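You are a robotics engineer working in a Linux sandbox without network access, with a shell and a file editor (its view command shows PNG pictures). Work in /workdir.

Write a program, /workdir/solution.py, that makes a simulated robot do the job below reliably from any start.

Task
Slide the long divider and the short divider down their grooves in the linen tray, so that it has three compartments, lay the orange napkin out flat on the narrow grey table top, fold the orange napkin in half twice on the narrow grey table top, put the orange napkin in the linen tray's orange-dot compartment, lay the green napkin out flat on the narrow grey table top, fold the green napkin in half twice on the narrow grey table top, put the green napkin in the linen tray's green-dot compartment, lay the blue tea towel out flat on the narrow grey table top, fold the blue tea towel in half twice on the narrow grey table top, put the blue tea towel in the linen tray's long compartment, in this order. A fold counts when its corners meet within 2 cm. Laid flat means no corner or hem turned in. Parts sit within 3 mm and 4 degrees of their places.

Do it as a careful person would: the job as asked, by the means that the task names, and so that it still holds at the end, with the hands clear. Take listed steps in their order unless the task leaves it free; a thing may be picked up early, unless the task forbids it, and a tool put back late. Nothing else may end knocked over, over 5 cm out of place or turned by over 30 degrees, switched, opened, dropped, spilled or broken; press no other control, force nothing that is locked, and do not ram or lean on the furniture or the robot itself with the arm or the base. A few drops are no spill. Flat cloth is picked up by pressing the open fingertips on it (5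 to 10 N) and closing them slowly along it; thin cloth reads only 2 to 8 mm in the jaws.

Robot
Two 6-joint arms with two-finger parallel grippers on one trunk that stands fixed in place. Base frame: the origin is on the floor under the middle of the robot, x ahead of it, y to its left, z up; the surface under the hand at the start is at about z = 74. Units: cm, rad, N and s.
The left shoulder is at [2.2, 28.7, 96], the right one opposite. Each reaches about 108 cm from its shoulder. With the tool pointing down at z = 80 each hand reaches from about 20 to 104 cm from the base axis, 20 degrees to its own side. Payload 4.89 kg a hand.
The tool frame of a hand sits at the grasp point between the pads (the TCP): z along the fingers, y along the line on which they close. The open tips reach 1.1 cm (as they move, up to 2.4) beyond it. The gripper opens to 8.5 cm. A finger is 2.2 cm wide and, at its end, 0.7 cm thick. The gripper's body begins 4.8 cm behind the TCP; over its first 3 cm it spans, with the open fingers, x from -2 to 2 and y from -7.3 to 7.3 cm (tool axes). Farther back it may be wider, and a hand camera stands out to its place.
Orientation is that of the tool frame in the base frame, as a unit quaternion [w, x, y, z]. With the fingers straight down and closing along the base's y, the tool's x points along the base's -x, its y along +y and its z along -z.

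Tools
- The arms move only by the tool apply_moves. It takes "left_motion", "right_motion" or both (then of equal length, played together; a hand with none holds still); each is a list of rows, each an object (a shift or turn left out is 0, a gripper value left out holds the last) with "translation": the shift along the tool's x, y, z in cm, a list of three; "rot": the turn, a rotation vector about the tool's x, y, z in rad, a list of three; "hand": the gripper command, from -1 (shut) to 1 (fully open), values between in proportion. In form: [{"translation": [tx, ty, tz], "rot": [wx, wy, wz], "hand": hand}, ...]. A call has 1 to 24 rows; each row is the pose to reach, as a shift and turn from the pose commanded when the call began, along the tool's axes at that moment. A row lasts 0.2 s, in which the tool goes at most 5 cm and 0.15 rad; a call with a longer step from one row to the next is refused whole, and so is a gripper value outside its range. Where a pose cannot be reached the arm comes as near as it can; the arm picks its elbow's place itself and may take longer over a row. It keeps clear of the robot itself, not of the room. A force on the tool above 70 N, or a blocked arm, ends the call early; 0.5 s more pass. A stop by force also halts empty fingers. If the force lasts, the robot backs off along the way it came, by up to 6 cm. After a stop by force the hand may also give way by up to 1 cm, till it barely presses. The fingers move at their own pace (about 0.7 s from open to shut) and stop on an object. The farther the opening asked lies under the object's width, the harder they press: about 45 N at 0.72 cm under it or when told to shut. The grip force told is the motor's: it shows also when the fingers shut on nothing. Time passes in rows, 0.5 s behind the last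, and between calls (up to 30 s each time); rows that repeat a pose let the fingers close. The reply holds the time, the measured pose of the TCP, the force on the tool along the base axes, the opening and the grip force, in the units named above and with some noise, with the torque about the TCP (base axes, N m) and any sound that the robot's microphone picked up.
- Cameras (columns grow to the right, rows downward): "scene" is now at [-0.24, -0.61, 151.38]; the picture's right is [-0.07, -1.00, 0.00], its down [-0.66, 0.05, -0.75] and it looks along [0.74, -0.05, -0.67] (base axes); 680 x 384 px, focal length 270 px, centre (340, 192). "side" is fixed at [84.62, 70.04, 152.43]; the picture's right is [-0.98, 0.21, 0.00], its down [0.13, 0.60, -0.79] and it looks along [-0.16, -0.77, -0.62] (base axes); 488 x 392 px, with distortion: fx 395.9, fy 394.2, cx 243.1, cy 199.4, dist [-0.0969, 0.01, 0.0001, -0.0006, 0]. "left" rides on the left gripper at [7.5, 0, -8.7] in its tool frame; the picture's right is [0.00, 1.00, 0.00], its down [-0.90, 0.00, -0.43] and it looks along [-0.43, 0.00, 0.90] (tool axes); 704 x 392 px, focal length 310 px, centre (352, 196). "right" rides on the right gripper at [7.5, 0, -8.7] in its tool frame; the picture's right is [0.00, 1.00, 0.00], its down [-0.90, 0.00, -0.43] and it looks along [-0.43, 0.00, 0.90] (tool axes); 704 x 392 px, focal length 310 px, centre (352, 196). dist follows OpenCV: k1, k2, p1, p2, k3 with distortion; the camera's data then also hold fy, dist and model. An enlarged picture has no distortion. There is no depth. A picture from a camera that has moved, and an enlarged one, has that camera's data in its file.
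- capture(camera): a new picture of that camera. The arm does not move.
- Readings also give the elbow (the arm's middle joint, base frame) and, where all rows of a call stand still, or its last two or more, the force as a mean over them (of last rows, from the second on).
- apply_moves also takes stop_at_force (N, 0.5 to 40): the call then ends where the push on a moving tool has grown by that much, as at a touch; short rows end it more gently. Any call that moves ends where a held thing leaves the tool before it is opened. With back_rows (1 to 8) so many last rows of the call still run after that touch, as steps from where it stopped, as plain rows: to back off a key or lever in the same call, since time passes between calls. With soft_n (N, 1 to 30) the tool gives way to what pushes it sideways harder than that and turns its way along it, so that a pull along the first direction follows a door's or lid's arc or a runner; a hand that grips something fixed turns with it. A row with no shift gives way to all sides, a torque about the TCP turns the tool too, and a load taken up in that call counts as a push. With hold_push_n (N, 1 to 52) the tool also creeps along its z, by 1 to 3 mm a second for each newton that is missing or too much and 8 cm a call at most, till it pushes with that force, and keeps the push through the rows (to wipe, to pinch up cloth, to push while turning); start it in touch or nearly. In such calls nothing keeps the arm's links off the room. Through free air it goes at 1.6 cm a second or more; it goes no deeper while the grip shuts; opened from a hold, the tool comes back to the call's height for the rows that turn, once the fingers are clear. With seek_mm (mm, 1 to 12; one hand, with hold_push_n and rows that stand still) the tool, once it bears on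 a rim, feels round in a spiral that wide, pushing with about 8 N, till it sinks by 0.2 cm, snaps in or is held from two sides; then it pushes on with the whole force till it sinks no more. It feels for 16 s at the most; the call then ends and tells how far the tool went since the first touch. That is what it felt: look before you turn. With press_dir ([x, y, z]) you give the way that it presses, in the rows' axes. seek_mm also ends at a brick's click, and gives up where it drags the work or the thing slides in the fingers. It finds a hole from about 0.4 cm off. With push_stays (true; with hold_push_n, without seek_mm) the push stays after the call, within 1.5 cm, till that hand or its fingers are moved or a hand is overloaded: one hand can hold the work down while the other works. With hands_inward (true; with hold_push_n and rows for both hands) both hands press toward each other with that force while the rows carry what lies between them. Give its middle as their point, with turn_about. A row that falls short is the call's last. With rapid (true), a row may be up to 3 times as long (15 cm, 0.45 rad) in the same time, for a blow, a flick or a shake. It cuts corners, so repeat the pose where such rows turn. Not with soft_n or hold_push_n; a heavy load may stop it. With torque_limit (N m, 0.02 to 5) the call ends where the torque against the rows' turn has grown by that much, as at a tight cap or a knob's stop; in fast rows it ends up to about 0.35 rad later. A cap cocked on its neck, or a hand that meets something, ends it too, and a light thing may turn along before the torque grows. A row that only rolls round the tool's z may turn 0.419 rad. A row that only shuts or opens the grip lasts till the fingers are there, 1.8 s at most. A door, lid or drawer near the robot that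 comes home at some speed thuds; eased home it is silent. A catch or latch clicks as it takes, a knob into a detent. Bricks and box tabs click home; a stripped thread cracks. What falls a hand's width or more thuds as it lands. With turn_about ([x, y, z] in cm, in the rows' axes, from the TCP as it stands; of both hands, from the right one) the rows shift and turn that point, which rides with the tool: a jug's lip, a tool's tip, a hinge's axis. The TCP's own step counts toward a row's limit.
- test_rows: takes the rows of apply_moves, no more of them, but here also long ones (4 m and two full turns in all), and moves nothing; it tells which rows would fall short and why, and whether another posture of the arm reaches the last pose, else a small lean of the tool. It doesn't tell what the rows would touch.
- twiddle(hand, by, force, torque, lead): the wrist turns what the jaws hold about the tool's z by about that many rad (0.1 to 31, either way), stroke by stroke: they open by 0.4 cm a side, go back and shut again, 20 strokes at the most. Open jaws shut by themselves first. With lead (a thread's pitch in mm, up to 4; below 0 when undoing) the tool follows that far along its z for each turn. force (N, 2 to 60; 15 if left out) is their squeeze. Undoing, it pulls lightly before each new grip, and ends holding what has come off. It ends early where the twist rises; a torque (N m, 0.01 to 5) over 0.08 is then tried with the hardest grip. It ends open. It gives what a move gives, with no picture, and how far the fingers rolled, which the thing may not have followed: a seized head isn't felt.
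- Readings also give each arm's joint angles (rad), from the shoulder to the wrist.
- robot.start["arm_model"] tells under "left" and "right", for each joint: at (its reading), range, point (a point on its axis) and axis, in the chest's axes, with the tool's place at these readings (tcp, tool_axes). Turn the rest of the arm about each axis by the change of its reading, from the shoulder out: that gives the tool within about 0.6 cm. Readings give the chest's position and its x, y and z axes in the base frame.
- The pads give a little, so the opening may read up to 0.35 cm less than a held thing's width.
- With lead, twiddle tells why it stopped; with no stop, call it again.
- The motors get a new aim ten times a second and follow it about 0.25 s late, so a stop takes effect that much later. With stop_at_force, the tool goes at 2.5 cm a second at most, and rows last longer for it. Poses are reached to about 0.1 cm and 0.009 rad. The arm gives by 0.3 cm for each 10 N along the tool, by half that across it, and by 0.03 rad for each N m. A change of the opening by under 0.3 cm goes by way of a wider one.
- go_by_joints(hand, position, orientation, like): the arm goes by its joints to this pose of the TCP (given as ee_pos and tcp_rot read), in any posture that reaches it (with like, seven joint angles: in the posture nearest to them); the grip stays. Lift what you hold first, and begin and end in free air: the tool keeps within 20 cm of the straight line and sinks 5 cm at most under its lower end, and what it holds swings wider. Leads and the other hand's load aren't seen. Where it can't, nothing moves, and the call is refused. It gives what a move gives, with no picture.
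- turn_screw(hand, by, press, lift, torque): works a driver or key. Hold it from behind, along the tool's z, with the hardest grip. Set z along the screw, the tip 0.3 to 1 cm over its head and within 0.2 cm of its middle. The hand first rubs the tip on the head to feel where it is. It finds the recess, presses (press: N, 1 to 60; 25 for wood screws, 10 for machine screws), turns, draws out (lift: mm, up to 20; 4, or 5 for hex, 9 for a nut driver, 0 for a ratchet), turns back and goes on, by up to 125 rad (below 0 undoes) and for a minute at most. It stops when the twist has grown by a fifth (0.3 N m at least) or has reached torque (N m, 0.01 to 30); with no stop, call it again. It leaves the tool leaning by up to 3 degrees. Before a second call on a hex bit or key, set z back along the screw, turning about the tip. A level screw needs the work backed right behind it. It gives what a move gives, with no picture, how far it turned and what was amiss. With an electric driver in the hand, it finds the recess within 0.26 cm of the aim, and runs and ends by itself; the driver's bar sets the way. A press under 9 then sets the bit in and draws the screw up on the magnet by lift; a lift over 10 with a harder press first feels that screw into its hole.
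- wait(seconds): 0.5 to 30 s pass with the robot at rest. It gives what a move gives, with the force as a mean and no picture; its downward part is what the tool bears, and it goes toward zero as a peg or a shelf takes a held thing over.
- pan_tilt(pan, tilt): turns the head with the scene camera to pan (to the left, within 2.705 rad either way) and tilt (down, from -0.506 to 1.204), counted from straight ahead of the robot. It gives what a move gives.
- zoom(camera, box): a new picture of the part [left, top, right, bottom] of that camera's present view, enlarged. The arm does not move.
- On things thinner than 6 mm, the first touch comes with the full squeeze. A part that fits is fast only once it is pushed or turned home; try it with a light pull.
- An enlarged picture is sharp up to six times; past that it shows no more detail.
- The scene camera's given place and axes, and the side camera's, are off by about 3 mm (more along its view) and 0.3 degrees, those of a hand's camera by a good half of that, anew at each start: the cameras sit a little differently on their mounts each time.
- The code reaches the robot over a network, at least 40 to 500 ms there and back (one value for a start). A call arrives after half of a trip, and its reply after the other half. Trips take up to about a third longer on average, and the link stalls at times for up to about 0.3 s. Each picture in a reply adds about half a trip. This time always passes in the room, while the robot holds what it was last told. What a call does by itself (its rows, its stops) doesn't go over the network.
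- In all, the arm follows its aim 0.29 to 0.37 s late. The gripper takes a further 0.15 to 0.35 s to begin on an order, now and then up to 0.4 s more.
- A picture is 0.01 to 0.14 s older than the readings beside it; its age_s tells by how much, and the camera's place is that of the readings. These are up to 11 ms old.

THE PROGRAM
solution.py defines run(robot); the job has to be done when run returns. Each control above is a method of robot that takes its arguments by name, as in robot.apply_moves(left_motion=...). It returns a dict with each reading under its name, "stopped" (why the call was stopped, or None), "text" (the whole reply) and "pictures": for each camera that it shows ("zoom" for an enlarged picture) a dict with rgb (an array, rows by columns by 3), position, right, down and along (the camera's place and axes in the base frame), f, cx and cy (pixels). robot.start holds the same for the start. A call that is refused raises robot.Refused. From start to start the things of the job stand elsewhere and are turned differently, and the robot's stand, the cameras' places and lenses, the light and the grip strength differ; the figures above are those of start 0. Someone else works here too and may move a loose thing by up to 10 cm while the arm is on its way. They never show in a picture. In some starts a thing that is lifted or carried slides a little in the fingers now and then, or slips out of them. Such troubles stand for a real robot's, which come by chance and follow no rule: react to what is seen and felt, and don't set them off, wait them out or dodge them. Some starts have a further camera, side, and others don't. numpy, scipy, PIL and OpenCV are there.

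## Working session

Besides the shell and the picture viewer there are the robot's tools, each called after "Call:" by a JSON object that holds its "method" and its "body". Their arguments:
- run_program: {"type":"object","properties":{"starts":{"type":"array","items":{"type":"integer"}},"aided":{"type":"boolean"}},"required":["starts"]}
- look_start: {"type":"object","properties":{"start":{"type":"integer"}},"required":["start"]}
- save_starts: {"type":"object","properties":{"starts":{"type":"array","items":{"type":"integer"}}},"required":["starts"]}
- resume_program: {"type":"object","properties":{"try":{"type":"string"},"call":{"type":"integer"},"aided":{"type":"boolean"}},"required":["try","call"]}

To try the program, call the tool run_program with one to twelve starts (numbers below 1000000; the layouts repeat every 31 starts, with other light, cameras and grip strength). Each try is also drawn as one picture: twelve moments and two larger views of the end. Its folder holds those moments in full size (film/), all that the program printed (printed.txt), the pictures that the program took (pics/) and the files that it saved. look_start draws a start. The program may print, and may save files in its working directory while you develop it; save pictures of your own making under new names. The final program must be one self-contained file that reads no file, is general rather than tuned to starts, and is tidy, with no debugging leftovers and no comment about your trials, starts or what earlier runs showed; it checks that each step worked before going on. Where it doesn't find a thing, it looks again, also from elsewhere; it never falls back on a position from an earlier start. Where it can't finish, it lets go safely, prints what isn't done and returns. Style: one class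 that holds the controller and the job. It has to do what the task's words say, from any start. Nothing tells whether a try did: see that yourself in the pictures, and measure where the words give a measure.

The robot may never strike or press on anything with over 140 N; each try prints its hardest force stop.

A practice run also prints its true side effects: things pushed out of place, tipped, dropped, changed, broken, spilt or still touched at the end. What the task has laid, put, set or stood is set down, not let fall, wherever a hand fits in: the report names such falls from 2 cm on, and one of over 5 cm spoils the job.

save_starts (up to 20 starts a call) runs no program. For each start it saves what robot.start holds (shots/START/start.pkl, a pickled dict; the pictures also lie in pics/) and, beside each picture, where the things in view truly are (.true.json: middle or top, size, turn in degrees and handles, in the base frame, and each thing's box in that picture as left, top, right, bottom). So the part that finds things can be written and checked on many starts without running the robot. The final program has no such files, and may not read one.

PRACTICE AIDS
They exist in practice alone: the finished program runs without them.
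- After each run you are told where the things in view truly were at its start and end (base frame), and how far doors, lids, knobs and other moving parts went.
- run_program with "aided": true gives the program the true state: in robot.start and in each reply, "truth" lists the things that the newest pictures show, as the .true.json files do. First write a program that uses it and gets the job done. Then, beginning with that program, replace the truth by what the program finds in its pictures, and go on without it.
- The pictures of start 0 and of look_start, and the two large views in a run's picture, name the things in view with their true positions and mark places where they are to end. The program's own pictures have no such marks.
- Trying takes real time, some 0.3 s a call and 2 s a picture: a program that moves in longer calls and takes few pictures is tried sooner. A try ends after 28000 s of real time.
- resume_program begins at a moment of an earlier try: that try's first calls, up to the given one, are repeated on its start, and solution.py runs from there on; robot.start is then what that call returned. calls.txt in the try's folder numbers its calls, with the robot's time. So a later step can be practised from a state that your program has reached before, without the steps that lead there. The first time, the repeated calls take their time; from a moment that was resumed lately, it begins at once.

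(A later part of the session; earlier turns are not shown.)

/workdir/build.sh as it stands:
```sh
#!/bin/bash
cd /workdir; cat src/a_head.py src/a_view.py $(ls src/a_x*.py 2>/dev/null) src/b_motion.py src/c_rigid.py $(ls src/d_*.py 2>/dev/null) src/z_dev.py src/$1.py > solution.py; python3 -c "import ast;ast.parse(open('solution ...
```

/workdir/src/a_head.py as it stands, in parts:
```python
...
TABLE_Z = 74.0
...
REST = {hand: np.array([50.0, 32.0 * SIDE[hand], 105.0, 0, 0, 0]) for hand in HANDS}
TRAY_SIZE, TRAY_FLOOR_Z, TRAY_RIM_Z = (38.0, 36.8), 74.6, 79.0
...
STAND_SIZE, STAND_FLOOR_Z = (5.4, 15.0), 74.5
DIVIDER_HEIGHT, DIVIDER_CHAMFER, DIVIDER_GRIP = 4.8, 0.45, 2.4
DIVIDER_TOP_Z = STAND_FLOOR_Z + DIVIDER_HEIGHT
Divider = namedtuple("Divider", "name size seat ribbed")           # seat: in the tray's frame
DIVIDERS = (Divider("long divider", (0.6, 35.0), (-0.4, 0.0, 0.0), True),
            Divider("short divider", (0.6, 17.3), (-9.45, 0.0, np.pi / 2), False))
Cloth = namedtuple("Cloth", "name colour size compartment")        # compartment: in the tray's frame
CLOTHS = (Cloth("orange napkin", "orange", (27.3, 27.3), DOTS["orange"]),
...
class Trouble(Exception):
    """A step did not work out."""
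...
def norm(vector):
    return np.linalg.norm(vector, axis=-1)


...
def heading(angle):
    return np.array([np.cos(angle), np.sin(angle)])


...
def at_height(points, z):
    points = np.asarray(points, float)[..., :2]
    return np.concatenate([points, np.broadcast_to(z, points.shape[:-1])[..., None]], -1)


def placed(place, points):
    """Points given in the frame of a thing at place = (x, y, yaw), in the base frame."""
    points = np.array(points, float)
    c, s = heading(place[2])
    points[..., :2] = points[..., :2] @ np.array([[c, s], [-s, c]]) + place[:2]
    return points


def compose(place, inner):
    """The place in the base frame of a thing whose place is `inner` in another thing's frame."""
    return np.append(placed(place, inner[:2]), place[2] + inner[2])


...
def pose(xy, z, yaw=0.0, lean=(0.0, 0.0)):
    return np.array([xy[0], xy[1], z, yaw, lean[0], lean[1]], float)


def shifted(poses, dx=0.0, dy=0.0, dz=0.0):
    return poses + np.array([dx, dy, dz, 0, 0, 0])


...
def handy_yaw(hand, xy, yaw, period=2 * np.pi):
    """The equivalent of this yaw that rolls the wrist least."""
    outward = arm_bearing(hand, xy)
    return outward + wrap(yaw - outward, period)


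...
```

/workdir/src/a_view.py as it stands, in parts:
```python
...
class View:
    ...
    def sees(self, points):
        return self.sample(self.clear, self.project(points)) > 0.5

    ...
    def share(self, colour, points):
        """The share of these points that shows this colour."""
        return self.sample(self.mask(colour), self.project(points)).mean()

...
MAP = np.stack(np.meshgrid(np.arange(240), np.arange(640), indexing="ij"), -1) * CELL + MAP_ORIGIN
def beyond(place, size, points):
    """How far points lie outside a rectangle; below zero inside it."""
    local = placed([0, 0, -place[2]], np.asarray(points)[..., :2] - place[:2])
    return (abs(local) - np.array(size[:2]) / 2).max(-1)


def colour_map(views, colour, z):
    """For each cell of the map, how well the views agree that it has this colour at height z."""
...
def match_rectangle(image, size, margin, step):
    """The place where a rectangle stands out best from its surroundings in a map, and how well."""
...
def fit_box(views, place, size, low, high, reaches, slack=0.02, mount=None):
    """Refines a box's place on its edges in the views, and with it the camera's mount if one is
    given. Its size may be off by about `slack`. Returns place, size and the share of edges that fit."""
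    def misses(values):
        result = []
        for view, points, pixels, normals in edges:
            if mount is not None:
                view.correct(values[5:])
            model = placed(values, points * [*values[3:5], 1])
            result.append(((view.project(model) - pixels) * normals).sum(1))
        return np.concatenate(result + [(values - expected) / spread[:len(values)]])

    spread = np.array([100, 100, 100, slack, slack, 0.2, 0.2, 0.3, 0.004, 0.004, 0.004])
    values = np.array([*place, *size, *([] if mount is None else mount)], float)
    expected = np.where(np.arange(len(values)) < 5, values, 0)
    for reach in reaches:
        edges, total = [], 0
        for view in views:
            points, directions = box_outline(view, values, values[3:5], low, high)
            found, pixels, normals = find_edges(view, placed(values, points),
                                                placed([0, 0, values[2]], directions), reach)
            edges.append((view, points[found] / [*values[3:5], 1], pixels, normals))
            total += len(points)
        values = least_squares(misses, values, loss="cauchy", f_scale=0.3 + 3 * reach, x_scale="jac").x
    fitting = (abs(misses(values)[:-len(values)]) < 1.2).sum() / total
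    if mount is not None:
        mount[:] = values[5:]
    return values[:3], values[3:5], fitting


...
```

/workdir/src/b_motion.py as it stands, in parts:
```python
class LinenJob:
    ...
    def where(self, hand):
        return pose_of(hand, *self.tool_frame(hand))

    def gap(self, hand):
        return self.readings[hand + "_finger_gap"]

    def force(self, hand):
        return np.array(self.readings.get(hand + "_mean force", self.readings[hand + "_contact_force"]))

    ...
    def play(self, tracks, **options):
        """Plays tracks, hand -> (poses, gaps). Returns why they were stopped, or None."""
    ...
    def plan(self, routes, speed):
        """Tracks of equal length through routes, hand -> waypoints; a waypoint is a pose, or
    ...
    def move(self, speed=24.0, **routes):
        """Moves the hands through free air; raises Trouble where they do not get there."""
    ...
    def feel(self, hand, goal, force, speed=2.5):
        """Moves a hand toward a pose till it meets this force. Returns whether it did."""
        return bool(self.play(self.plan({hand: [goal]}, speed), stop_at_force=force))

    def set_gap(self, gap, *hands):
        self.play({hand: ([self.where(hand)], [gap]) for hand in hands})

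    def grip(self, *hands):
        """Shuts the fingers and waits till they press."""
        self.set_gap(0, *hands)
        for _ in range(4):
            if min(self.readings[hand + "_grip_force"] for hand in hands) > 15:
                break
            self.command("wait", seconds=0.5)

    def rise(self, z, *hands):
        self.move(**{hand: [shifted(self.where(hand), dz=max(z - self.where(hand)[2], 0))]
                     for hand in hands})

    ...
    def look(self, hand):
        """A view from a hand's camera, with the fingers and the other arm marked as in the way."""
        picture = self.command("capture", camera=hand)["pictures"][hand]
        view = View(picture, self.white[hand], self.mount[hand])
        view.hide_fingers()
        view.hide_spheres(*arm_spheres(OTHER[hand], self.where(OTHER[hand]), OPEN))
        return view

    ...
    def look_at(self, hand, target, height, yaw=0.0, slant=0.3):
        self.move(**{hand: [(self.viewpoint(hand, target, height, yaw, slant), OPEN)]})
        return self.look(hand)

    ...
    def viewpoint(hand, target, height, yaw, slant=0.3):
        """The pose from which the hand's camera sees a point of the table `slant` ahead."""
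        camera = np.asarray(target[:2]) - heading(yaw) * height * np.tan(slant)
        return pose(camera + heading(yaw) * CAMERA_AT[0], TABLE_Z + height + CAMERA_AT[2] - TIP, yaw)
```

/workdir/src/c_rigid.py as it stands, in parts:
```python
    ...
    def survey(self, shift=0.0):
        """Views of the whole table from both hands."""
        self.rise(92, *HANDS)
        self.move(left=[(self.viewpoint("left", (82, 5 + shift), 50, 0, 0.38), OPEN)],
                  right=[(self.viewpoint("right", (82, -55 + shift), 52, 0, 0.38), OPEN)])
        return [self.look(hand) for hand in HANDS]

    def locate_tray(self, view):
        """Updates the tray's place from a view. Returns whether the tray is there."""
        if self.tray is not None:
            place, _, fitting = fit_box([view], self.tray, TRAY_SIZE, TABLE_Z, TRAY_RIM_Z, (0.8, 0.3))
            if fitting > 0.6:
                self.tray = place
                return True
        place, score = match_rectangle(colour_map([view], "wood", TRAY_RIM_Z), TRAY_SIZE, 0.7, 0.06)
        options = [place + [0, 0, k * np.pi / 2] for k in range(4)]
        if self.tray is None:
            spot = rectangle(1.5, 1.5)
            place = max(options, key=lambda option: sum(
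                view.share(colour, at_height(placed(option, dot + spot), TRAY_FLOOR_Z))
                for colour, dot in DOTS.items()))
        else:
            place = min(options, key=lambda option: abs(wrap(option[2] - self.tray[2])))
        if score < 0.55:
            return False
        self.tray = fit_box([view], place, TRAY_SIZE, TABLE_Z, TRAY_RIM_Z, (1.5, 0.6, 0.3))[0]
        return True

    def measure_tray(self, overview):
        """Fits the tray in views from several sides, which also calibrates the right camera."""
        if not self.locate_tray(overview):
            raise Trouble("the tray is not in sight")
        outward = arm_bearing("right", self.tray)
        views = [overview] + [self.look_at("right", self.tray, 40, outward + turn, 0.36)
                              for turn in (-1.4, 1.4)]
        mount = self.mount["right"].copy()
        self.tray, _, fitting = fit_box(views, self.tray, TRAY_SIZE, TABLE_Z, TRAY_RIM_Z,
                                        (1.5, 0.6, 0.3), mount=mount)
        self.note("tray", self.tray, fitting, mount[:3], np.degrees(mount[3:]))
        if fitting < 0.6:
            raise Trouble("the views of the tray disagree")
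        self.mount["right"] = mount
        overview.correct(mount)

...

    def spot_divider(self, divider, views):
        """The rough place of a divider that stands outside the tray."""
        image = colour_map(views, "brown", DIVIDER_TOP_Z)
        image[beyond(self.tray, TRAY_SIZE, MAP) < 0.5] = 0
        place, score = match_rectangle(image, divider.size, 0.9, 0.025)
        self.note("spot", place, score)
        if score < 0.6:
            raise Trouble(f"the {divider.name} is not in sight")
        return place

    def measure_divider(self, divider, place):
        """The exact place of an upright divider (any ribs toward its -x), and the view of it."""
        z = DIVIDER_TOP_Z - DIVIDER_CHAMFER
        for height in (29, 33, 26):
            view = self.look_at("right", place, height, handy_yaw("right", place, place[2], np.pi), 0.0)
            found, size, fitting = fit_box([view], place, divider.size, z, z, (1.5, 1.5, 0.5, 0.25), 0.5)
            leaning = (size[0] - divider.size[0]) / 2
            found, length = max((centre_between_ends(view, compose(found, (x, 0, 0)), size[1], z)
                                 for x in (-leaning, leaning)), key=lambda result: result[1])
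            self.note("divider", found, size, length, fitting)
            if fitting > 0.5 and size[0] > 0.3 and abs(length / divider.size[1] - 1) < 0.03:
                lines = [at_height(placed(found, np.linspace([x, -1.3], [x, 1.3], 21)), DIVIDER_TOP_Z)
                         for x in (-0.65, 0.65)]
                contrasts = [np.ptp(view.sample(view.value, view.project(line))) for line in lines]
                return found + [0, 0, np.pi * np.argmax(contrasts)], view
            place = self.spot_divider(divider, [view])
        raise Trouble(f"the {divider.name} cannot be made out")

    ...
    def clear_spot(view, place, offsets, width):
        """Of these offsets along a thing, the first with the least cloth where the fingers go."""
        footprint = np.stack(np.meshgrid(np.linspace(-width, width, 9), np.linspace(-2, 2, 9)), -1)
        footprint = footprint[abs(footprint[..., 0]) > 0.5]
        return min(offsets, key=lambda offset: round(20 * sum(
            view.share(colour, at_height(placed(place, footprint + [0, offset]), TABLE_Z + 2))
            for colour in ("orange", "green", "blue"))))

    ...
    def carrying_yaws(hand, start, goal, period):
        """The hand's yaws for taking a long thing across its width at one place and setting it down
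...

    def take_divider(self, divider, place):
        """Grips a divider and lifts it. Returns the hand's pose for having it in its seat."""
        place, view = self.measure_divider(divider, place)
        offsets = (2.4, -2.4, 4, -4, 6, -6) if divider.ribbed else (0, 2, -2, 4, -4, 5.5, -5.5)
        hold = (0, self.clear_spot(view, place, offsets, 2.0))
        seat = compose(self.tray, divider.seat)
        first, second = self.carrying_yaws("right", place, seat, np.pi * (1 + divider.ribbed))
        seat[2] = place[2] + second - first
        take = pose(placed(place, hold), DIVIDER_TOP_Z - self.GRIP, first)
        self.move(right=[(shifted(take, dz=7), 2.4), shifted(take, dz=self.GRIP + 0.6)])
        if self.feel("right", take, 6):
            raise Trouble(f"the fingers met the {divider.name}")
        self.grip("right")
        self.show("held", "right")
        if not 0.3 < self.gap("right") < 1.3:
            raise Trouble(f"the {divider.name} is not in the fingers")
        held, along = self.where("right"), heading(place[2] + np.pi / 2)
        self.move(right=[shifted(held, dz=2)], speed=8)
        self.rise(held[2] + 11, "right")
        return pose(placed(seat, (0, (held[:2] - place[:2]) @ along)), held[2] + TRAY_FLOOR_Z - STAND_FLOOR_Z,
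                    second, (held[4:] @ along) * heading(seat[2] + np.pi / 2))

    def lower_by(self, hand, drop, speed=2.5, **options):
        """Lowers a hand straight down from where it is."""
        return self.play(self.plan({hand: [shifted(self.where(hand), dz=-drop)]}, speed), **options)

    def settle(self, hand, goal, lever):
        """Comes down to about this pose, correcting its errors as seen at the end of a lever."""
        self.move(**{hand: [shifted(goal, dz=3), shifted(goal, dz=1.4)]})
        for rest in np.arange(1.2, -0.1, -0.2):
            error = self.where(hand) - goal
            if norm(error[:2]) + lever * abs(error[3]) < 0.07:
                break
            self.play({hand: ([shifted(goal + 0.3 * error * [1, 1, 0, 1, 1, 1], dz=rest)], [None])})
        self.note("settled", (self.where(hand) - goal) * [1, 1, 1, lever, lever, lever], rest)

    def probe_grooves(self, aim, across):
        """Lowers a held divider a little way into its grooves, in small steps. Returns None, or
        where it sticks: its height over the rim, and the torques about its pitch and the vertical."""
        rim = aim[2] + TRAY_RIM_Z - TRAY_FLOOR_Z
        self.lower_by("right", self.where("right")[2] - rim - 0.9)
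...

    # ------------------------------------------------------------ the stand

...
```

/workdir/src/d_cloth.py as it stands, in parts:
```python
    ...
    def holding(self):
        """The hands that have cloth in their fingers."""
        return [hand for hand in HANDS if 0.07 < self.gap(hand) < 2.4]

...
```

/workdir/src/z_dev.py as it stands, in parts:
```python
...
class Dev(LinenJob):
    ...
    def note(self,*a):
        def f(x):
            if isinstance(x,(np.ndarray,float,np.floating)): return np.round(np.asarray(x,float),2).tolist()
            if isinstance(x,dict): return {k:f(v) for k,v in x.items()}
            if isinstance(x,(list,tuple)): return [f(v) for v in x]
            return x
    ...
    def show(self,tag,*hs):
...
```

View /workdir/runs/022_start3/film.png

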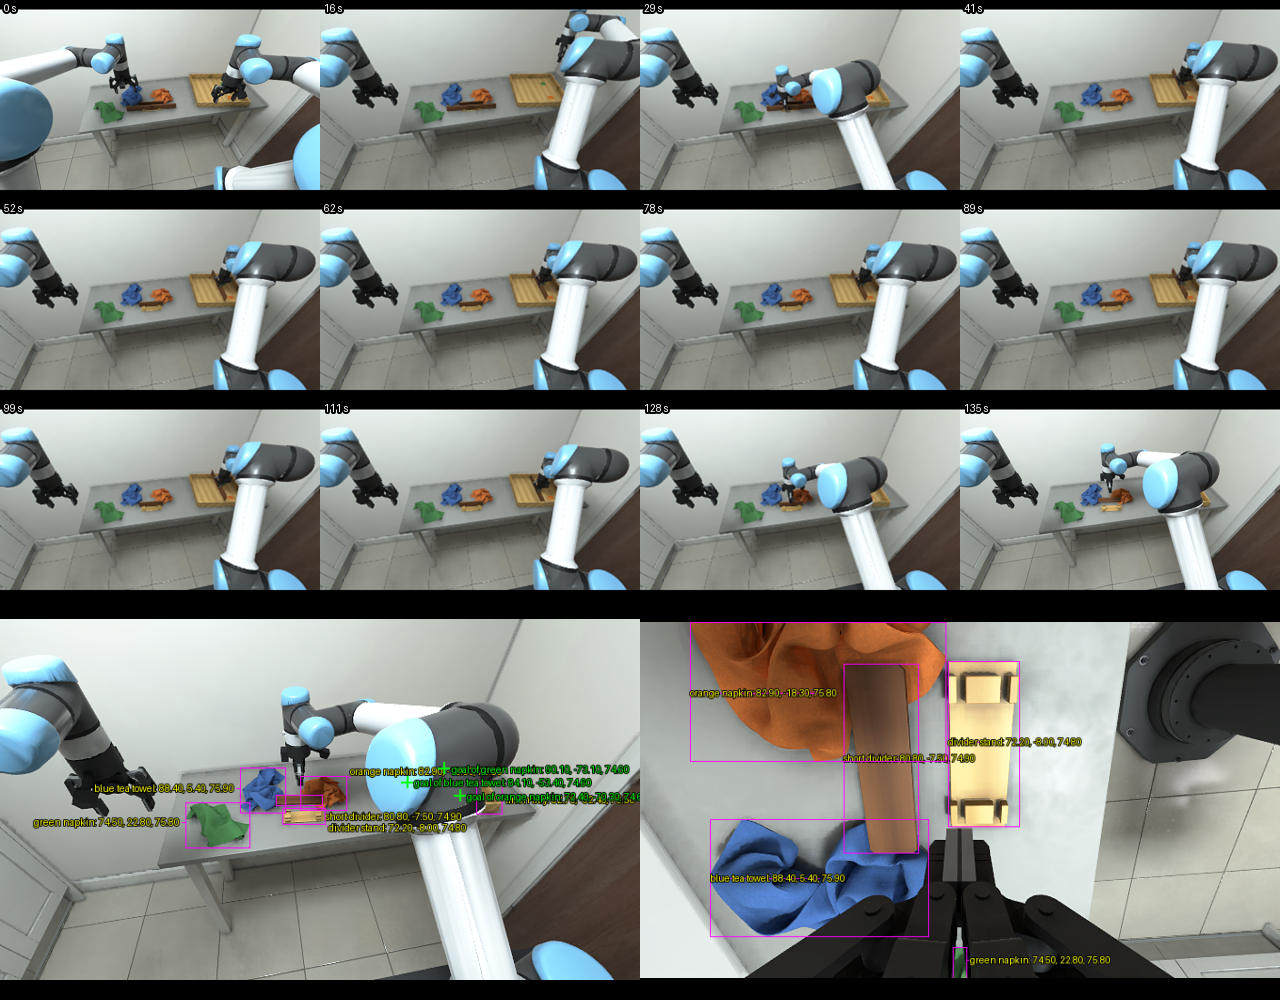

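```bash
cd /workdir; python3 - <<'EOF'
s=open('src/c_rigid.py').read()
a=s.index("    def spot_divider(self")
b=s.index("    def measure_divider(self")
s=s[:a]+'''    def spot_divider(self, divider, views):
        """The rough place of a divider that stands upright, outside the tray or else in it."""
        image = colour_map(views, "brown", DIVIDER_TOP_Z)
        for earlier in DIVIDERS[:DIVIDERS.index(divider)]:
            image[beyond(compose(self.tray, earlier.seat), earlier.size, MAP) < 0.8] = 0
        for margin in (0.5, -2):
            inside = beyond(self.tray, TRAY_SIZE, MAP) < margin
            place, score = match_rectangle(image * (inside == (margin < 0)), divider.size, 0.9, 0.025)
            self.note("spot", place, score)
            if score > 0.6:
                return place
        raise Trouble(f"the {divider.name} is not in sight")

'''+s[b:]
a=s.index("    def take_divider(self")
b=s.index("    # ------------------------------------------------------------ the stand")
s=s[:a]+'''    def take_divider(self, divider, place):
        """Grips a divider and lifts it. Returns the hand's pose in the divider's frame, with the
        height counted from its lower edge."""
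        place, view = self.measure_divider(divider, place)
        offsets = (2.4, -2.4, 4, -4, 6, -6) if divider.ribbed else (0, 2, -2, 4, -4, 5.5, -5.5)
        hold = (0, self.clear_spot(view, place, offsets, 2.0))
        yaw = self.carrying_yaws("right", place, compose(self.tray, divider.seat), divider.period)[0]
        take = pose(placed(place, hold), DIVIDER_TOP_Z - DIVIDER_GRIP, yaw)
        self.move(right=[(shifted(take, dz=8), 2.4), shifted(take, dz=DIVIDER_GRIP + 0.6)])
        if self.feel("right", take, 6):
            raise Trouble(f"the fingers met the {divider.name}")
        self.grip("right")
        self.show("held", "right")
        if not 0.3 < self.gap("right") < 1.3:
            raise Trouble(f"the {divider.name} is not in the fingers")
        held, along = self.where("right"), heading(place[2] + np.pi / 2)
        self.move(right=[shifted(held, dz=2)], speed=8)
        self.rise(held[2] + 10, "right")
        return pose((0, (held[:2] - place[:2]) @ along), held[2] - STAND_FLOOR_Z, yaw - place[2], (0, held[4:] @ along))

    @staticmethod
    def placing_pose(divider, grasp, place, floor):
        """The pose of the right hand, with this grasp on a divider, that has it standing at a place."""
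        yaw = handy_yaw("right", place, place[2] + grasp[3], divider.period)
        place = np.append(place[:2], yaw - grasp[3])
        return pose(placed(place, grasp[:2]), floor + grasp[2], yaw, placed([0, 0, place[2]], grasp[4:]))

    def lower_by(self, hand, drop, speed=2.5, **options):
        """Lowers a hand straight down from where it is."""
        return self.play(self.plan({hand: [shifted(self.where(hand), dz=-drop)]}, speed), **options)

    def settle(self, hand, goal, lever):
        """Comes down toward a pose, correcting the errors that show at the end of a lever."""
        self.move(**{hand: [shifted(goal, dz=4), shifted(goal, dz=2.2)]})
        for rest in (1.6, 1.0, 0.4):
            error = (self.where(hand) - goal) * [1, 1, 0, 1, 1, 1]
            if norm(error[:2]) + lever * abs(error[3]) < 0.08:
                break
            self.play({hand: ([shifted(goal + 0.2 * error, dz=rest + 0.3)], [None])})
            self.lower_by(hand, 0.3)
        self.note("settled", (self.where(hand) - goal) * [1, 1, 1, lever, lever, lever], rest)

    def probe_grooves(self, aim, across):
        """Lowers a held divider a little way into its grooves, in small steps. Returns None, or
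        where it sticks: its height over the rim, and the torques about its pitch and the vertical."""
        rim = aim[2] + TRAY_RIM_Z - TRAY_FLOOR_Z
        free = np.array(self.readings["right_moment"])
        for height in np.arange(0.6, -1.1, -0.18):
            stopped = self.lower_by("right", self.where("right")[2] - rim - height, stop_at_force=6)
            if stopped and not self.holding():
                raise Trouble(stopped)
            torque = self.readings["right_moment"] - free
            self.note("   step", self.where("right") - aim, self.force("right"), torque[:2] @ across, torque[2])
            if stopped or abs(torque[:2] @ across) > 0.13 or self.force("right")[2] > 3.5:
                return height, torque[:2] @ across, torque[2]
        return None

    def enter_grooves(self, divider, aim):
        """Feels a held divider's ends into their grooves. Returns whether they went in."""
        length, along, across = divider.size[1], heading(aim[3]), heading(aim[3] + np.pi / 2)
        hold = (aim[:2] - placed(self.tray, divider.seat[:2])) @ along
        searches = {end: [(-0.16, 0), (-0.14, 0), (0.2, 0.25), (0, -0.5)] for end in (1, -1)}
        for _ in range(5):
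            self.settle("right", shifted(aim, dz=TRAY_RIM_Z - TRAY_FLOOR_Z + 0.8), length / 2)
            stuck = self.probe_grooves(aim, across)
            self.note("PROBE", stuck)
            if stuck is None:
                return True
            height, pitching, turning = stuck
            end = 1 if pitching < 0 else -1
            if height > 0.5 or not searches[end]:
                break
            if abs(turning) > 0.55 * abs(pitching):
                forward, sideways = 0, 0.13 * end * np.sign(turning)
            else:
                forward, sideways = searches[end].pop(0)
            aim = shifted(aim, *end * forward * along + sideways * (0.5 + end * hold / length) * across)
            aim[3] += end * sideways / length
        return False

    def set_down(self, goal, gap):
        """Sets down what the right hand holds, pressing it level, and lets go."""
        self.rise(goal[2] + 8, "right")
        self.move(right=[shifted(goal, dz=8), shifted(goal, dz=2)])
        self.feel("right", shifted(goal, dz=-1), 8)
        self.set_gap(gap, "right")
        self.rise(88, "right")

    def is_seated(self, divider):
        """Whether a divider's top shows where it belongs, and nothing of it higher up."""
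        seat = compose(self.tray, divider.seat)
        view = self.look_at("right", seat, 36, handy_yaw("right", seat, seat[2], np.pi), 0.45)
        shares = [[view.share("brown", at_height(placed(seat, np.linspace([0, 0.3], [0, 0.45], 9) * divider.size[1] * end),
                                                 TRAY_FLOOR_Z + DIVIDER_HEIGHT + above))
                   for end in (1, -1)] for above in (-0.1, 1.2)]
        self.note("seated?", shares)
        return min(shares[0]) > 0.7 and max(shares[1]) < 0.3

    def fit_divider(self, divider, views, err):
        place = self.spot_divider(divider, views)
        for n in range(3):
            grasp = self.take_divider(divider, place)
            yaw = self.placing_pose(divider, grasp, compose(self.tray, divider.seat), TRAY_FLOOR_Z)[3]
            self.move(right=[self.viewpoint("right", self.tray, 38, yaw, 0.3)])
            self.locate_tray(self.look("right"))
            aim = self.placing_pose(divider, grasp, compose(self.tray, divider.seat), TRAY_FLOOR_Z)
            if n == 0:
                aim[:2] += err[0] * heading(aim[3]) + err[1] * heading(aim[3] + np.pi / 2); aim[3] += err[2] / divider.size[1] * 2
                aim[4:] += err[3] * heading(aim[3])
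            if self.enter_grooves(divider, aim):
                self.lower_by("right", self.where("right")[2] - aim[2] - 0.6, 1.8, soft_n=1, stop_at_force=12)
                self.note("down", self.where("right") - aim, self.force("right"), self.readings["right_moment"])
                self.feel("right", shifted(self.where("right"), dz=aim[2] - 0.5 - self.where("right")[2]), 10)
                self.note("home", self.where("right") - aim, self.force("right"))
                self.set_gap(2.4, "right")
                self.rise(88, "right")
                return self.is_seated(divider)
            place = compose(self.tray, divider.rest)
            self.set_down(self.placing_pose(divider, grasp, place, TRAY_FLOOR_Z), 2.4)

'''+s[b:]
s=s.replace('''            place, _, fitting = fit_box([view], self.tray, TRAY_SIZE, TABLE_Z, TRAY_RIM_Z, (0.8, 0.3))
            if fitting > 0.6:
                self.tray = place
                return True''','''            place, _, fitting = fit_box([view], self.tray, TRAY_SIZE, TABLE_Z, TRAY_RIM_Z, (0.8, 0.3))
            self.note("refit", place - self.tray, fitting)
            if fitting > 0.75:
                if norm((place - self.tray) * [1, 1, 18]) > 0.2:
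                    self.tray = place
                return True''')
s=s.replace('''                              for turn in (-1.4, 1.4)]
''','''                              for turn in (-1.4, 1.4)]
        views.append(self.look_at("right", self.tray, 29, handy_yaw("right", self.tray, self.tray[2], np.pi / 2), 0.1))
''').replace("if fitting < 0.6:\n            raise Trouble(\"the views","if fitting < 0.7:\n            raise Trouble(\"the views")
open('src/c_rigid.py','w').write(s)
s=open('src/a_head.py').read()
a=s.index("Divider = namedtuple"); b=s.index("Cloth = namedtuple")
s=s[:a]+'''# seat and rest, a place for a new grip, are in the tray's frame; it looks alike when turned by period
Divider = namedtuple("Divider", "name size ribbed period seat rest")
DIVIDERS = (Divider("long divider", (0.6, 35.0), True, 2 * np.pi, (-0.4, 0, 0), (0, 0, 0.55)),
            Divider("short divider", (0.6, 17.3), False, np.pi, (-9.45, 0, np.pi / 2), (6, 0, 0)))
'''+s[b:]
s=s.replace("4.8, 0.45, 2.4","4.8, 0.45, 3.2")
open('src/a_head.py','w').write(s)
s=open('src/a_view.py').read()
s=s.replace("            total += len(points)\n","            total += view.sees(placed(values, points)).sum()\n")
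s=s.replace(".sum() / total\n    if mount",".sum() / max(total, 20)\n    if mount")
s=s.replace("and the share of edges that fit","and the share of seen edges that fit")
open('src/a_view.py','w').write(s)
EOF
cat > src/e14.py <<'EOF'
ORDER=[9,1,7,3,10,17,13,14,12,19,24,11]
def run(robot):
    b=Dev(robot)
    n=ORDER.index(b.layout) if b.layout in ORDER else 0
    try:
        views=b.survey()
        b.move(left=[REST['left']])
        b.measure_tray(views[1])
        err={8:(0,0.6,0,0),9:(0,0,0,0.12)}.get(n,(0,0,0,0)); b.note('err',err)
        for d in DIVIDERS:
            r=b.fit_divider(d,views,err)
            b.note('TRUTH',r,[(b.T[n]['centre'],b.T[n]['yaw'],b.T[n]['tilt']) for n in (d.name,)])
            views=[b.look_at('right',(75,-20),45,0,0.25)]
    except Exception:
        b.note(traceback.format_exc())
EOF
./build.sh e14
```

```text
(no output)
```

Call:
{"method": "run_program", "body": {"starts": [9,1,7,3,10,17,13,14,12,19,24,11], "aided": true}}

```text
start 9: the program ran to its end; ended at 117 s after 79 calls; force stops 0; side effects: none; picture: runs/023_start9/film.png
truly, at the start (base frame, cm): linen tray middle [82.6, -56.0, 76.5], turned -90.0 degrees; long divider middle [61.2, -33.3, 76.4], turned -3.0 degrees; short divider middle [68.4, -16.0, 76.9], turned 0.0 degrees; orange napkin middle [83.7, -21.7, 76.1]; narrow grey table top top [83.3, -27.0, 74.0], turned -90.0 degrees; linen tray's orange-dot compartment top [91.5, -46.5, 74.6], turned -90.0 degrees; green napkin middle [74.5, 22.8, 75.8]; linen tray's green-dot compartment top [73.6, -46.5, 74.6], turned -90.0 degrees; blue tea towel middle [88.2, 5.3, 76.0]; linen tray's long compartment top [82.6, -65.0, 74.6], turned -90.0 degrees; door middle [5.0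, -97.2, 99.9], turned to 0.0 degrees (shut 0.0, open 100.0); divider stand middle [66.7, -16.0, 74.8], turned 0.0 degrees
truly, at the end (base frame, cm): linen tray middle [82.6, -56.0, 76.5], turned -90.0 degrees; long divider middle [82.7, -55.4, 77.0], turned -90.0 degrees; short divider middle [82.7, -46.6, 77.0], turned -180.0 degrees; orange napkin middle [83.7, -21.7, 76.1]; narrow grey table top top [83.3, -27.0, 74.0], turned -90.0 degrees; linen tray's orange-dot compartment top [91.6, -46.5, 74.6], turned -90.0 degrees; green napkin middle [74.5, 22.8, 75.8]; linen tray's green-dot compartment top [73.7, -46.5, 74.6], turned -90.0 degrees; blue tea towel middle [88.2, 5.3, 76.0]; linen tray's long compartment top [82.6, -65.0, 74.6], turned -90.0 degrees; divider stand middle [66.8, -16.0, 74.8], turned 0.0 degrees
truly, parts that move: door turns from 0 (shut) to 100 (open) degrees: 0 at the start, 0 to 0 on the way, 0 at the end

start 1: the program ran to its end; ended at 158 s after 116 calls; force stops 0; side effects: none; picture: runs/023_start1/film.png
truly, at the start (base frame, cm): linen tray middle [83.5, -62.6, 76.5], turned 96.0 degrees; long divider middle [67.0, -8.7, 76.9], turned -1.0 degrees; short divider middle [70.7, -8.8, 76.9], turned -1.0 degrees; orange napkin middle [81.4, -20.6, 75.9]; narrow grey table top top [83.3, -27.0, 74.0], turned -90.0 degrees; linen tray's orange-dot compartment top [75.5, -72.9, 74.6], turned 96.0 degrees; green napkin middle [74.5, 22.8, 75.8]; linen tray's green-dot compartment top [93.3, -71.1, 74.6], turned 96.0 degrees; blue tea towel middle [88.2, 5.3, 76.0]; linen tray's long compartment top [82.6, -53.6, 74.6], turned 96.0 degrees; divider stand middle [69.0, -8.8, 74.8], turned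 -1.0 degrees; door middle [5.0, -97.2, 99.9], turned to 0.0 degrees (shut 0.0, open 100.0)
truly, at the end (base frame, cm): linen tray middle [83.5, -62.6, 76.5], turned 96.0 degrees; long divider middle [83.6, -63.2, 77.0], turned 96.0 degrees; short divider middle [84.4, -71.8, 77.0], turned -174.0 degrees; orange napkin middle [81.4, -20.6, 75.9]; narrow grey table top top [83.3, -27.0, 74.0], turned -90.0 degrees; linen tray's orange-dot compartment top [75.5, -72.9, 74.6], turned 96.0 degrees; green napkin middle [74.5, 22.8, 75.8]; linen tray's green-dot compartment top [93.3, -71.1, 74.6], turned 96.0 degrees; blue tea towel middle [88.2, 5.3, 76.0]; linen tray's long compartment top [82.6, -53.6, 74.6], turned 96.0 degrees; divider stand middle [69.2, -8.7, 74.8], turned -1.0 degrees
truly, parts that move: door turns from 0 (shut) to 100 (open) degrees: 0 at the start, 0 to 0 on the way, 0 at the end

start 7: the program ran to its end; ended at 142 s after 77 calls; force stops 0; side effects: none; picture: runs/023_start7/film.png
truly, at the start (base frame, cm): linen tray middle [81.9, -59.8, 76.5], turned -86.0 degrees; long divider middle [69.3, -10.2, 76.9], turned -4.0 degrees; short divider middle [73.0, -10.4, 76.9], turned -4.0 degrees; orange napkin middle [80.6, -20.8, 75.9]; narrow grey table top top [83.3, -27.0, 74.0], turned -90.0 degrees; linen tray's orange-dot compartment top [90.1, -49.8, 74.6], turned -86.0 degrees; green napkin middle [74.5, 22.8, 75.8]; linen tray's green-dot compartment top [72.3, -51.0, 74.6], turned -86.0 degrees; blue tea towel middle [88.2, 5.3, 76.0]; linen tray's long compartment top [82.5, -68.9, 74.6], turned -86.0 degrees; divider stand middle [71.3, -10.3, 74.8], turned -4.0 degrees; door middle [5.0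, -97.2, 99.9], turned to 0.0 degrees (shut 0.0, open 100.0)
truly, at the end (base frame, cm): linen tray middle [81.9, -59.8, 76.5], turned -86.0 degrees; long divider middle [81.9, -59.2, 77.0], turned -86.0 degrees; short divider middle [81.3, -50.6, 77.4], turned -176.0 degrees; orange napkin middle [80.5, -46.5, 76.6]; narrow grey table top top [83.3, -27.0, 74.0], turned -90.0 degrees; linen tray's orange-dot compartment top [90.1, -49.8, 74.6], turned -86.0 degrees; green napkin middle [74.5, 22.8, 75.8]; linen tray's green-dot compartment top [72.3, -51.0, 74.6], turned -86.0 degrees; blue tea towel middle [88.2, 5.3, 76.0]; linen tray's long compartment top [82.5, -68.9, 74.6], turned -86.0 degrees; divider stand middle [71.2, -10.3, 74.8], turned -4.0 degrees
truly, parts that move: door turns from 0 (shut) to 100 (open) degrees: 0 at the start, 0 to 0 on the way, 0 at the end

start 3: the program ran to its end; ended at 111 s after 69 calls; force stops 0; side effects: none; picture: runs/023_start3/film.png
truly, at the start (base frame, cm): linen tray middle [82.7, -62.4, 76.5], turned 81.0 degrees; long divider middle [70.4, -7.8, 76.9], turned -5.0 degrees; short divider middle [74.1, -8.1, 76.9], turned -5.0 degrees; orange napkin middle [82.8, -18.2, 76.0]; narrow grey table top top [83.3, -27.0, 74.0], turned -90.0 degrees; linen tray's orange-dot compartment top [72.4, -70.3, 74.6], turned 81.0 degrees; green napkin middle [74.5, 22.8, 75.8]; linen tray's green-dot compartment top [90.1, -73.1, 74.6], turned 81.0 degrees; blue tea towel middle [88.2, 5.3, 76.0]; linen tray's long compartment top [84.1, -53.4, 74.6], turned 81.0 degrees; divider stand middle [72.4, -8.0, 74.8], turned -5.0 degrees
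truly, at the end (base frame, cm): linen tray middle [82.7, -62.4, 76.5], turned 81.0 degrees; long divider middle [82.6, -63.0, 77.0], turned 81.0 degrees; short divider middle [81.2, -71.8, 77.0], turned 171.0 degrees; orange napkin middle [82.8, -18.2, 76.0]; narrow grey table top top [83.3, -27.0, 74.0], turned -90.0 degrees; linen tray's orange-dot compartment top [72.4, -70.3, 74.6], turned 81.0 degrees; green napkin middle [74.5, 22.8, 75.8]; linen tray's green-dot compartment top [90.1, -73.1, 74.6], turned 81.0 degrees; blue tea towel middle [88.2, 5.3, 76.0]; linen tray's long compartment top [84.1, -53.4, 74.6], turned 81.0 degrees; divider stand middle [72.4, -8.0, 74.8], turned -5.0 degrees

start 10: the program ran to its end; ended at 114 s after 75 calls; force stops 0; side effects: none; picture: runs/023_start10/film.png
truly, at the start (base frame, cm): linen tray middle [83.2, -55.7, 76.5], turned 92.0 degrees; long divider middle [65.7, -9.3, 76.9], turned -3.0 degrees; short divider middle [69.4, -9.5, 76.9], turned -3.0 degrees; orange napkin middle [87.9, -16.7, 75.9]; narrow grey table top top [83.3, -27.0, 74.0], turned -90.0 degrees; linen tray's orange-dot compartment top [74.6, -65.5, 74.6], turned 92.0 degrees; green napkin middle [74.5, 22.8, 75.8]; linen tray's green-dot compartment top [92.5, -64.8, 74.6], turned 92.0 degrees; blue tea towel middle [88.2, 5.3, 76.0]; linen tray's long compartment top [82.8, -46.7, 74.6], turned 92.0 degrees; divider stand middle [67.7, -9.4, 74.8], turned -3.0 degrees
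truly, at the end (base frame, cm): linen tray middle [83.2, -55.7, 76.5], turned 92.0 degrees; long divider middle [83.3, -56.3, 77.0], turned 92.0 degrees; short divider middle [83.6, -65.0, 77.0], turned -178.0 degrees; orange napkin middle [87.9, -16.7, 75.9]; narrow grey table top top [83.3, -27.0, 74.0], turned -90.0 degrees; linen tray's orange-dot compartment top [74.6, -65.5, 74.6], turned 92.0 degrees; green napkin middle [74.5, 22.8, 75.8]; linen tray's green-dot compartment top [92.5, -64.8, 74.6], turned 92.0 degrees; blue tea towel middle [88.2, 5.3, 76.0]; linen tray's long compartment top [82.8, -46.7, 74.6], turned 92.0 degrees; divider stand middle [67.9, -9.4, 74.8], turned -2.0 degrees

start 17: the program ran to its end; ended at 103 s after 75 calls; force stops 0; side effects: none; picture: runs/023_start17/film.png
truly, at the start (base frame, cm): linen tray middle [81.8, -58.0, 76.5], turned -87.0 degrees; long divider middle [64.6, -15.4, 76.9], turned 6.0 degrees; short divider middle [68.3, -15.1, 76.9], turned 6.0 degrees; orange napkin middle [86.5, -22.8, 76.0]; narrow grey table top top [83.3, -27.0, 74.0], turned -90.0 degrees; linen tray's orange-dot compartment top [90.2, -48.1, 74.6], turned -87.0 degrees; green napkin middle [74.5, 22.8, 75.8]; linen tray's green-dot compartment top [72.4, -49.0, 74.6], turned -87.0 degrees; blue tea towel middle [88.2, 5.3, 76.0]; linen tray's long compartment top [82.2, -67.0, 74.6], turned -87.0 degrees; divider stand middle [66.6, -15.2, 74.8], turned 6.0 degrees
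truly, at the end (base frame, cm): linen tray middle [81.8, -58.0, 76.5], turned -87.0 degrees; long divider middle [81.7, -57.3, 77.0], turned -87.0 degrees; short divider middle [81.2, -48.6, 77.0], turned -177.0 degrees; orange napkin middle [86.5, -22.8, 76.0]; narrow grey table top top [83.3, -27.0, 74.0], turned -90.0 degrees; linen tray's orange-dot compartment top [90.2, -48.1, 74.6], turned -87.0 degrees; green napkin middle [74.5, 22.8, 75.8]; linen tray's green-dot compartment top [72.4, -49.0, 74.6], turned -87.0 degrees; blue tea towel middle [88.2, 5.3, 76.0]; linen tray's long compartment top [82.2, -67.0, 74.6], turned -87.0 degrees; divider stand middle [66.4, -15.2, 74.8], turned 5.0 degrees

start 13: the program ran to its end; ended at 127 s after 87 calls; force stops 0; side effects: none; picture: runs/023_start13/film.png
truly, at the start (base frame, cm): linen tray middle [82.3, -59.2, 76.5], turned -91.0 degrees; long divider middle [68.9, -8.9, 76.9], turned -12.0 degrees; short divider middle [72.5, -9.6, 76.9], turned -12.0 degrees; orange napkin middle [90.7, -20.1, 75.9]; narrow grey table top top [83.3, -27.0, 74.0], turned -90.0 degrees; linen tray's orange-dot compartment top [91.4, -49.9, 74.6], turned -91.0 degrees; green napkin middle [74.5, 22.8, 75.8]; linen tray's green-dot compartment top [73.5, -49.6, 74.6], turned -91.0 degrees; blue tea towel middle [88.2, 5.3, 76.0]; linen tray's long compartment top [82.1, -68.3, 74.6], turned -91.0 degrees; divider stand middle [70.8, -9.3, 74.8], turned -12.0 degrees
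truly, at the end (base frame, cm): linen tray middle [82.3, -59.2, 76.5], turned -91.0 degrees; long divider middle [82.3, -58.5, 77.0], turned -91.0 degrees; short divider middle [82.5, -49.7, 77.0], turned 179.0 degrees; orange napkin middle [90.7, -20.1, 75.9]; narrow grey table top top [83.3, -27.0, 74.0], turned -90.0 degrees; linen tray's orange-dot compartment top [91.4, -49.9, 74.6], turned -91.0 degrees; green napkin middle [74.5, 22.8, 75.8]; linen tray's green-dot compartment top [73.5, -49.6, 74.6], turned -91.0 degrees; blue tea towel middle [88.2, 5.3, 76.0]; linen tray's long compartment top [82.1, -68.3, 74.6], turned -91.0 degrees; divider stand middle [70.8, -9.3, 74.8], turned -12.0 degrees

start 14: the program ran to its end; ended at 125 s after 75 calls; force stops 0; side effects: none; picture: runs/023_start14/film.png
truly, at the start (base frame, cm): linen tray middle [83.1, -60.2, 76.5], turned -174.0 degrees; long divider middle [66.5, -19.1, 76.9], turned -7.0 degrees; short divider middle [70.2, -19.6, 76.9], turned -7.0 degrees; orange napkin middle [82.4, -20.7, 75.9]; narrow grey table top top [83.3, -27.0, 74.0], turned -90.0 degrees; linen tray's orange-dot compartment top [93.4, -68.1, 74.6], turned -174.0 degrees; green napkin middle [74.5, 22.8, 75.8]; linen tray's green-dot compartment top [91.7, -50.3, 74.6], turned -174.0 degrees; blue tea towel middle [88.2, 5.3, 76.0]; linen tray's long compartment top [74.1, -61.1, 74.6], turned -174.0 degrees; divider stand middle [68.5, -19.4, 74.8], turned -7.0 degrees
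truly, at the end (base frame, cm): linen tray middle [83.1, -60.2, 76.5], turned -174.0 degrees; long divider middle [83.9, -60.2, 77.0], turned -174.0 degrees; short divider middle [92.5, -59.4, 77.0], turned -84.0 degrees; orange napkin middle [82.4, -20.7, 75.9]; narrow grey table top top [83.3, -27.0, 74.0], turned -90.0 degrees; linen tray's orange-dot compartment top [93.4, -68.1, 74.6], turned -174.0 degrees; green napkin middle [74.5, 22.8, 75.8]; linen tray's green-dot compartment top [91.7, -50.3, 74.6], turned -174.0 degrees; blue tea towel middle [88.2, 5.3, 76.0]; linen tray's long compartment top [74.1, -61.1, 74.6], turned -174.0 degrees; divider stand middle [68.5, -19.4, 74.8], turned -8.0 degrees

start 12: the program ran to its end; ended at 184 s after 108 calls; force stops 0; side effects: long divider is still touched; picture: runs/023_start12/film.png
truly, at the start (base frame, cm): linen tray middle [84.5, -72.0, 76.5], turned -80.0 degrees; long divider middle [67.1, -21.0, 76.9], turned -5.0 degrees; short divider middle [70.8, -21.4, 76.9], turned -5.0 degrees; orange napkin middle [89.3, -28.2, 75.9]; narrow grey table top top [83.3, -37.0, 74.0], turned -90.0 degrees; linen tray's orange-dot compartment top [91.7, -61.1, 74.6], turned -80.0 degrees; green napkin middle [74.5, 12.8, 75.8]; linen tray's green-dot compartment top [74.1, -64.2, 74.6], turned -80.0 degrees; blue tea towel middle [88.2, -4.7, 76.0]; linen tray's long compartment top [86.1, -80.9, 74.6], turned -80.0 degrees; divider stand middle [69.1, -21.2, 74.8], turned -5.0 degrees
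truly, at the end (base frame, cm): linen tray middle [84.5, -72.0, 76.5], turned -80.0 degrees; long divider middle [82.4, -74.1, 77.6], turned -179.0 degrees; short divider middle [85.5, -77.9, 77.0], turned -80.0 degrees; orange napkin middle [89.3, -28.2, 75.9]; narrow grey table top top [83.3, -37.0, 74.0], turned -90.0 degrees; linen tray's orange-dot compartment top [91.7, -61.1, 74.6], turned -80.0 degrees; green napkin middle [74.5, 12.8, 75.8]; linen tray's green-dot compartment top [74.1, -64.2, 74.6], turned -80.0 degrees; blue tea towel middle [88.2, -4.7, 76.0]; linen tray's long compartment top [86.1, -80.9, 74.6], turned -80.0 degrees

start 19: the program ran to its end; ended at 112 s after 79 calls; force stops 0; side effects: none; picture: runs/023_start19/film.png
truly, at the start (base frame, cm): linen tray middle [85.8, -57.3, 76.5], turned -89.0 degrees; long divider middle [67.2, -8.3, 76.9], turned -14.0 degrees; short divider middle [70.8, -9.2, 76.9], turned -14.0 degrees; orange napkin middle [87.1, -20.8, 75.9]; narrow grey table top top [83.3, -27.0, 74.0], turned -90.0 degrees; linen tray's orange-dot compartment top [94.6, -47.7, 74.6], turned -89.0 degrees; green napkin middle [74.5, 22.8, 75.8]; linen tray's green-dot compartment top [76.7, -48.0, 74.6], turned -89.0 degrees; blue tea towel middle [88.2, 5.3, 76.0]; linen tray's long compartment top [85.9, -66.3, 74.6], turned -89.0 degrees; divider stand middle [69.1, -8.7, 74.8], turned -14.0 degrees
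truly, at the end (base frame, cm): linen tray middle [85.8, -57.3, 76.5], turned -89.0 degrees; long divider middle [85.9, -56.6, 77.0], turned -89.0 degrees; short divider middle [85.8, -48.0, 77.0], turned -179.0 degrees; orange napkin middle [87.1, -20.8, 75.9]; narrow grey table top top [83.3, -27.0, 74.0], turned -90.0 degrees; linen tray's orange-dot compartment top [94.6, -47.7, 74.6], turned -89.0 degrees; green napkin middle [74.5, 22.8, 75.8]; linen tray's green-dot compartment top [76.7, -48.0, 74.6], turned -89.0 degrees; blue tea towel middle [88.2, 5.3, 76.0]; linen tray's long compartment top [85.9, -66.3, 74.6], turned -89.0 degrees; divider stand middle [69.1, -8.7, 74.8], turned -14.0 degrees

start 24: the program ran to its end; ended at 122 s after 89 calls; force stops 0; side effects: none; picture: runs/023_start24/film.png
truly, at the start (base frame, cm): linen tray middle [80.9, -72.8, 76.5], turned -90.0 degrees; long divider middle [64.1, -32.9, 76.9], turned 0.0 degrees; short divider middle [67.8, -33.0, 76.9], turned 0.0 degrees; orange napkin middle [86.5, -28.1, 76.0]; narrow grey table top top [83.3, -37.0, 74.0], turned -90.0 degrees; linen tray's orange-dot compartment top [89.7, -63.3, 74.6], turned -90.0 degrees; green napkin middle [74.5, 12.8, 75.8]; linen tray's green-dot compartment top [71.8, -63.5, 74.6], turned -90.0 degrees; blue tea towel middle [88.2, -4.7, 76.0]; linen tray's long compartment top [80.9, -81.9, 74.6], turned -90.0 degrees; door middle [5.0, -107.2, 99.9], turned to 0.0 degrees (shut 0.0, open 100.0)
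truly, at the end (base frame, cm): linen tray middle [80.9, -72.8, 76.5], turned -90.0 degrees; long divider middle [80.8, -72.1, 77.0], turned -90.0 degrees; short divider middle [80.8, -63.4, 77.0], turned 0.0 degrees; orange napkin middle [86.5, -28.1, 76.0]; narrow grey table top top [83.3, -37.0, 74.0], turned -90.0 degrees; linen tray's orange-dot compartment top [89.7, -63.3, 74.6], turned -90.0 degrees; green napkin middle [74.5, 12.8, 75.8]; linen tray's green-dot compartment top [71.8, -63.5, 74.6], turned -90.0 degrees; blue tea towel middle [88.2, -4.7, 76.0]; linen tray's long compartment top [80.9, -81.9, 74.6], turned -90.0 degrees; divider stand middle [66.1, -33.0, 74.8], turned 0.0 degrees
truly, parts that move: door turns from 0 (shut) to 100 (open) degrees: 0 at the start, 0 to 0 on the way, 0 at the end

start 11: the program ran to its end; ended at 113 s after 75 calls; force stops 0; side effects: none; picture: runs/023_start11/film.png
truly, at the start (base frame, cm): linen tray middle [83.8, -66.3, 76.5], turned -6.0 degrees; long divider middle [65.1, -16.9, 76.9], turned -2.0 degrees; short divider middle [68.8, -17.1, 76.9], turned -2.0 degrees; orange napkin middle [90.2, -26.9, 76.0]; narrow grey table top top [83.3, -32.0, 74.0], turned -90.0 degrees; linen tray's orange-dot compartment top [75.3, -56.4, 74.6], turned -6.0 degrees; green napkin middle [74.5, 17.8, 75.8]; linen tray's green-dot compartment top [73.4, -74.2, 74.6], turned -6.0 degrees; blue tea towel middle [88.2, 0.3, 76.0]; linen tray's long compartment top [92.8, -67.3, 74.6], turned -6.0 degrees; divider stand middle [67.1, -17.0, 74.8], turned -2.0 degrees
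truly, at the end (base frame, cm): linen tray middle [83.8, -66.3, 76.5], turned -6.0 degrees; long divider middle [83.1, -66.1, 77.0], turned -6.0 degrees; short divider middle [74.3, -65.2, 77.0], turned -96.0 degrees; orange napkin middle [90.2, -26.9, 76.0]; narrow grey table top top [83.3, -32.0, 74.0], turned -90.0 degrees; linen tray's orange-dot compartment top [75.3, -56.4, 74.6], turned -6.0 degrees; green napkin middle [74.5, 17.8, 75.8]; linen tray's green-dot compartment top [73.4, -74.2, 74.6], turned -6.0 degrees; blue tea towel middle [88.2, 0.3, 76.0]; linen tray's long compartment top [92.8, -67.3, 74.6], turned -6.0 degrees; divider stand middle [66.9, -17.0, 74.8], turned -2.0 degrees
```

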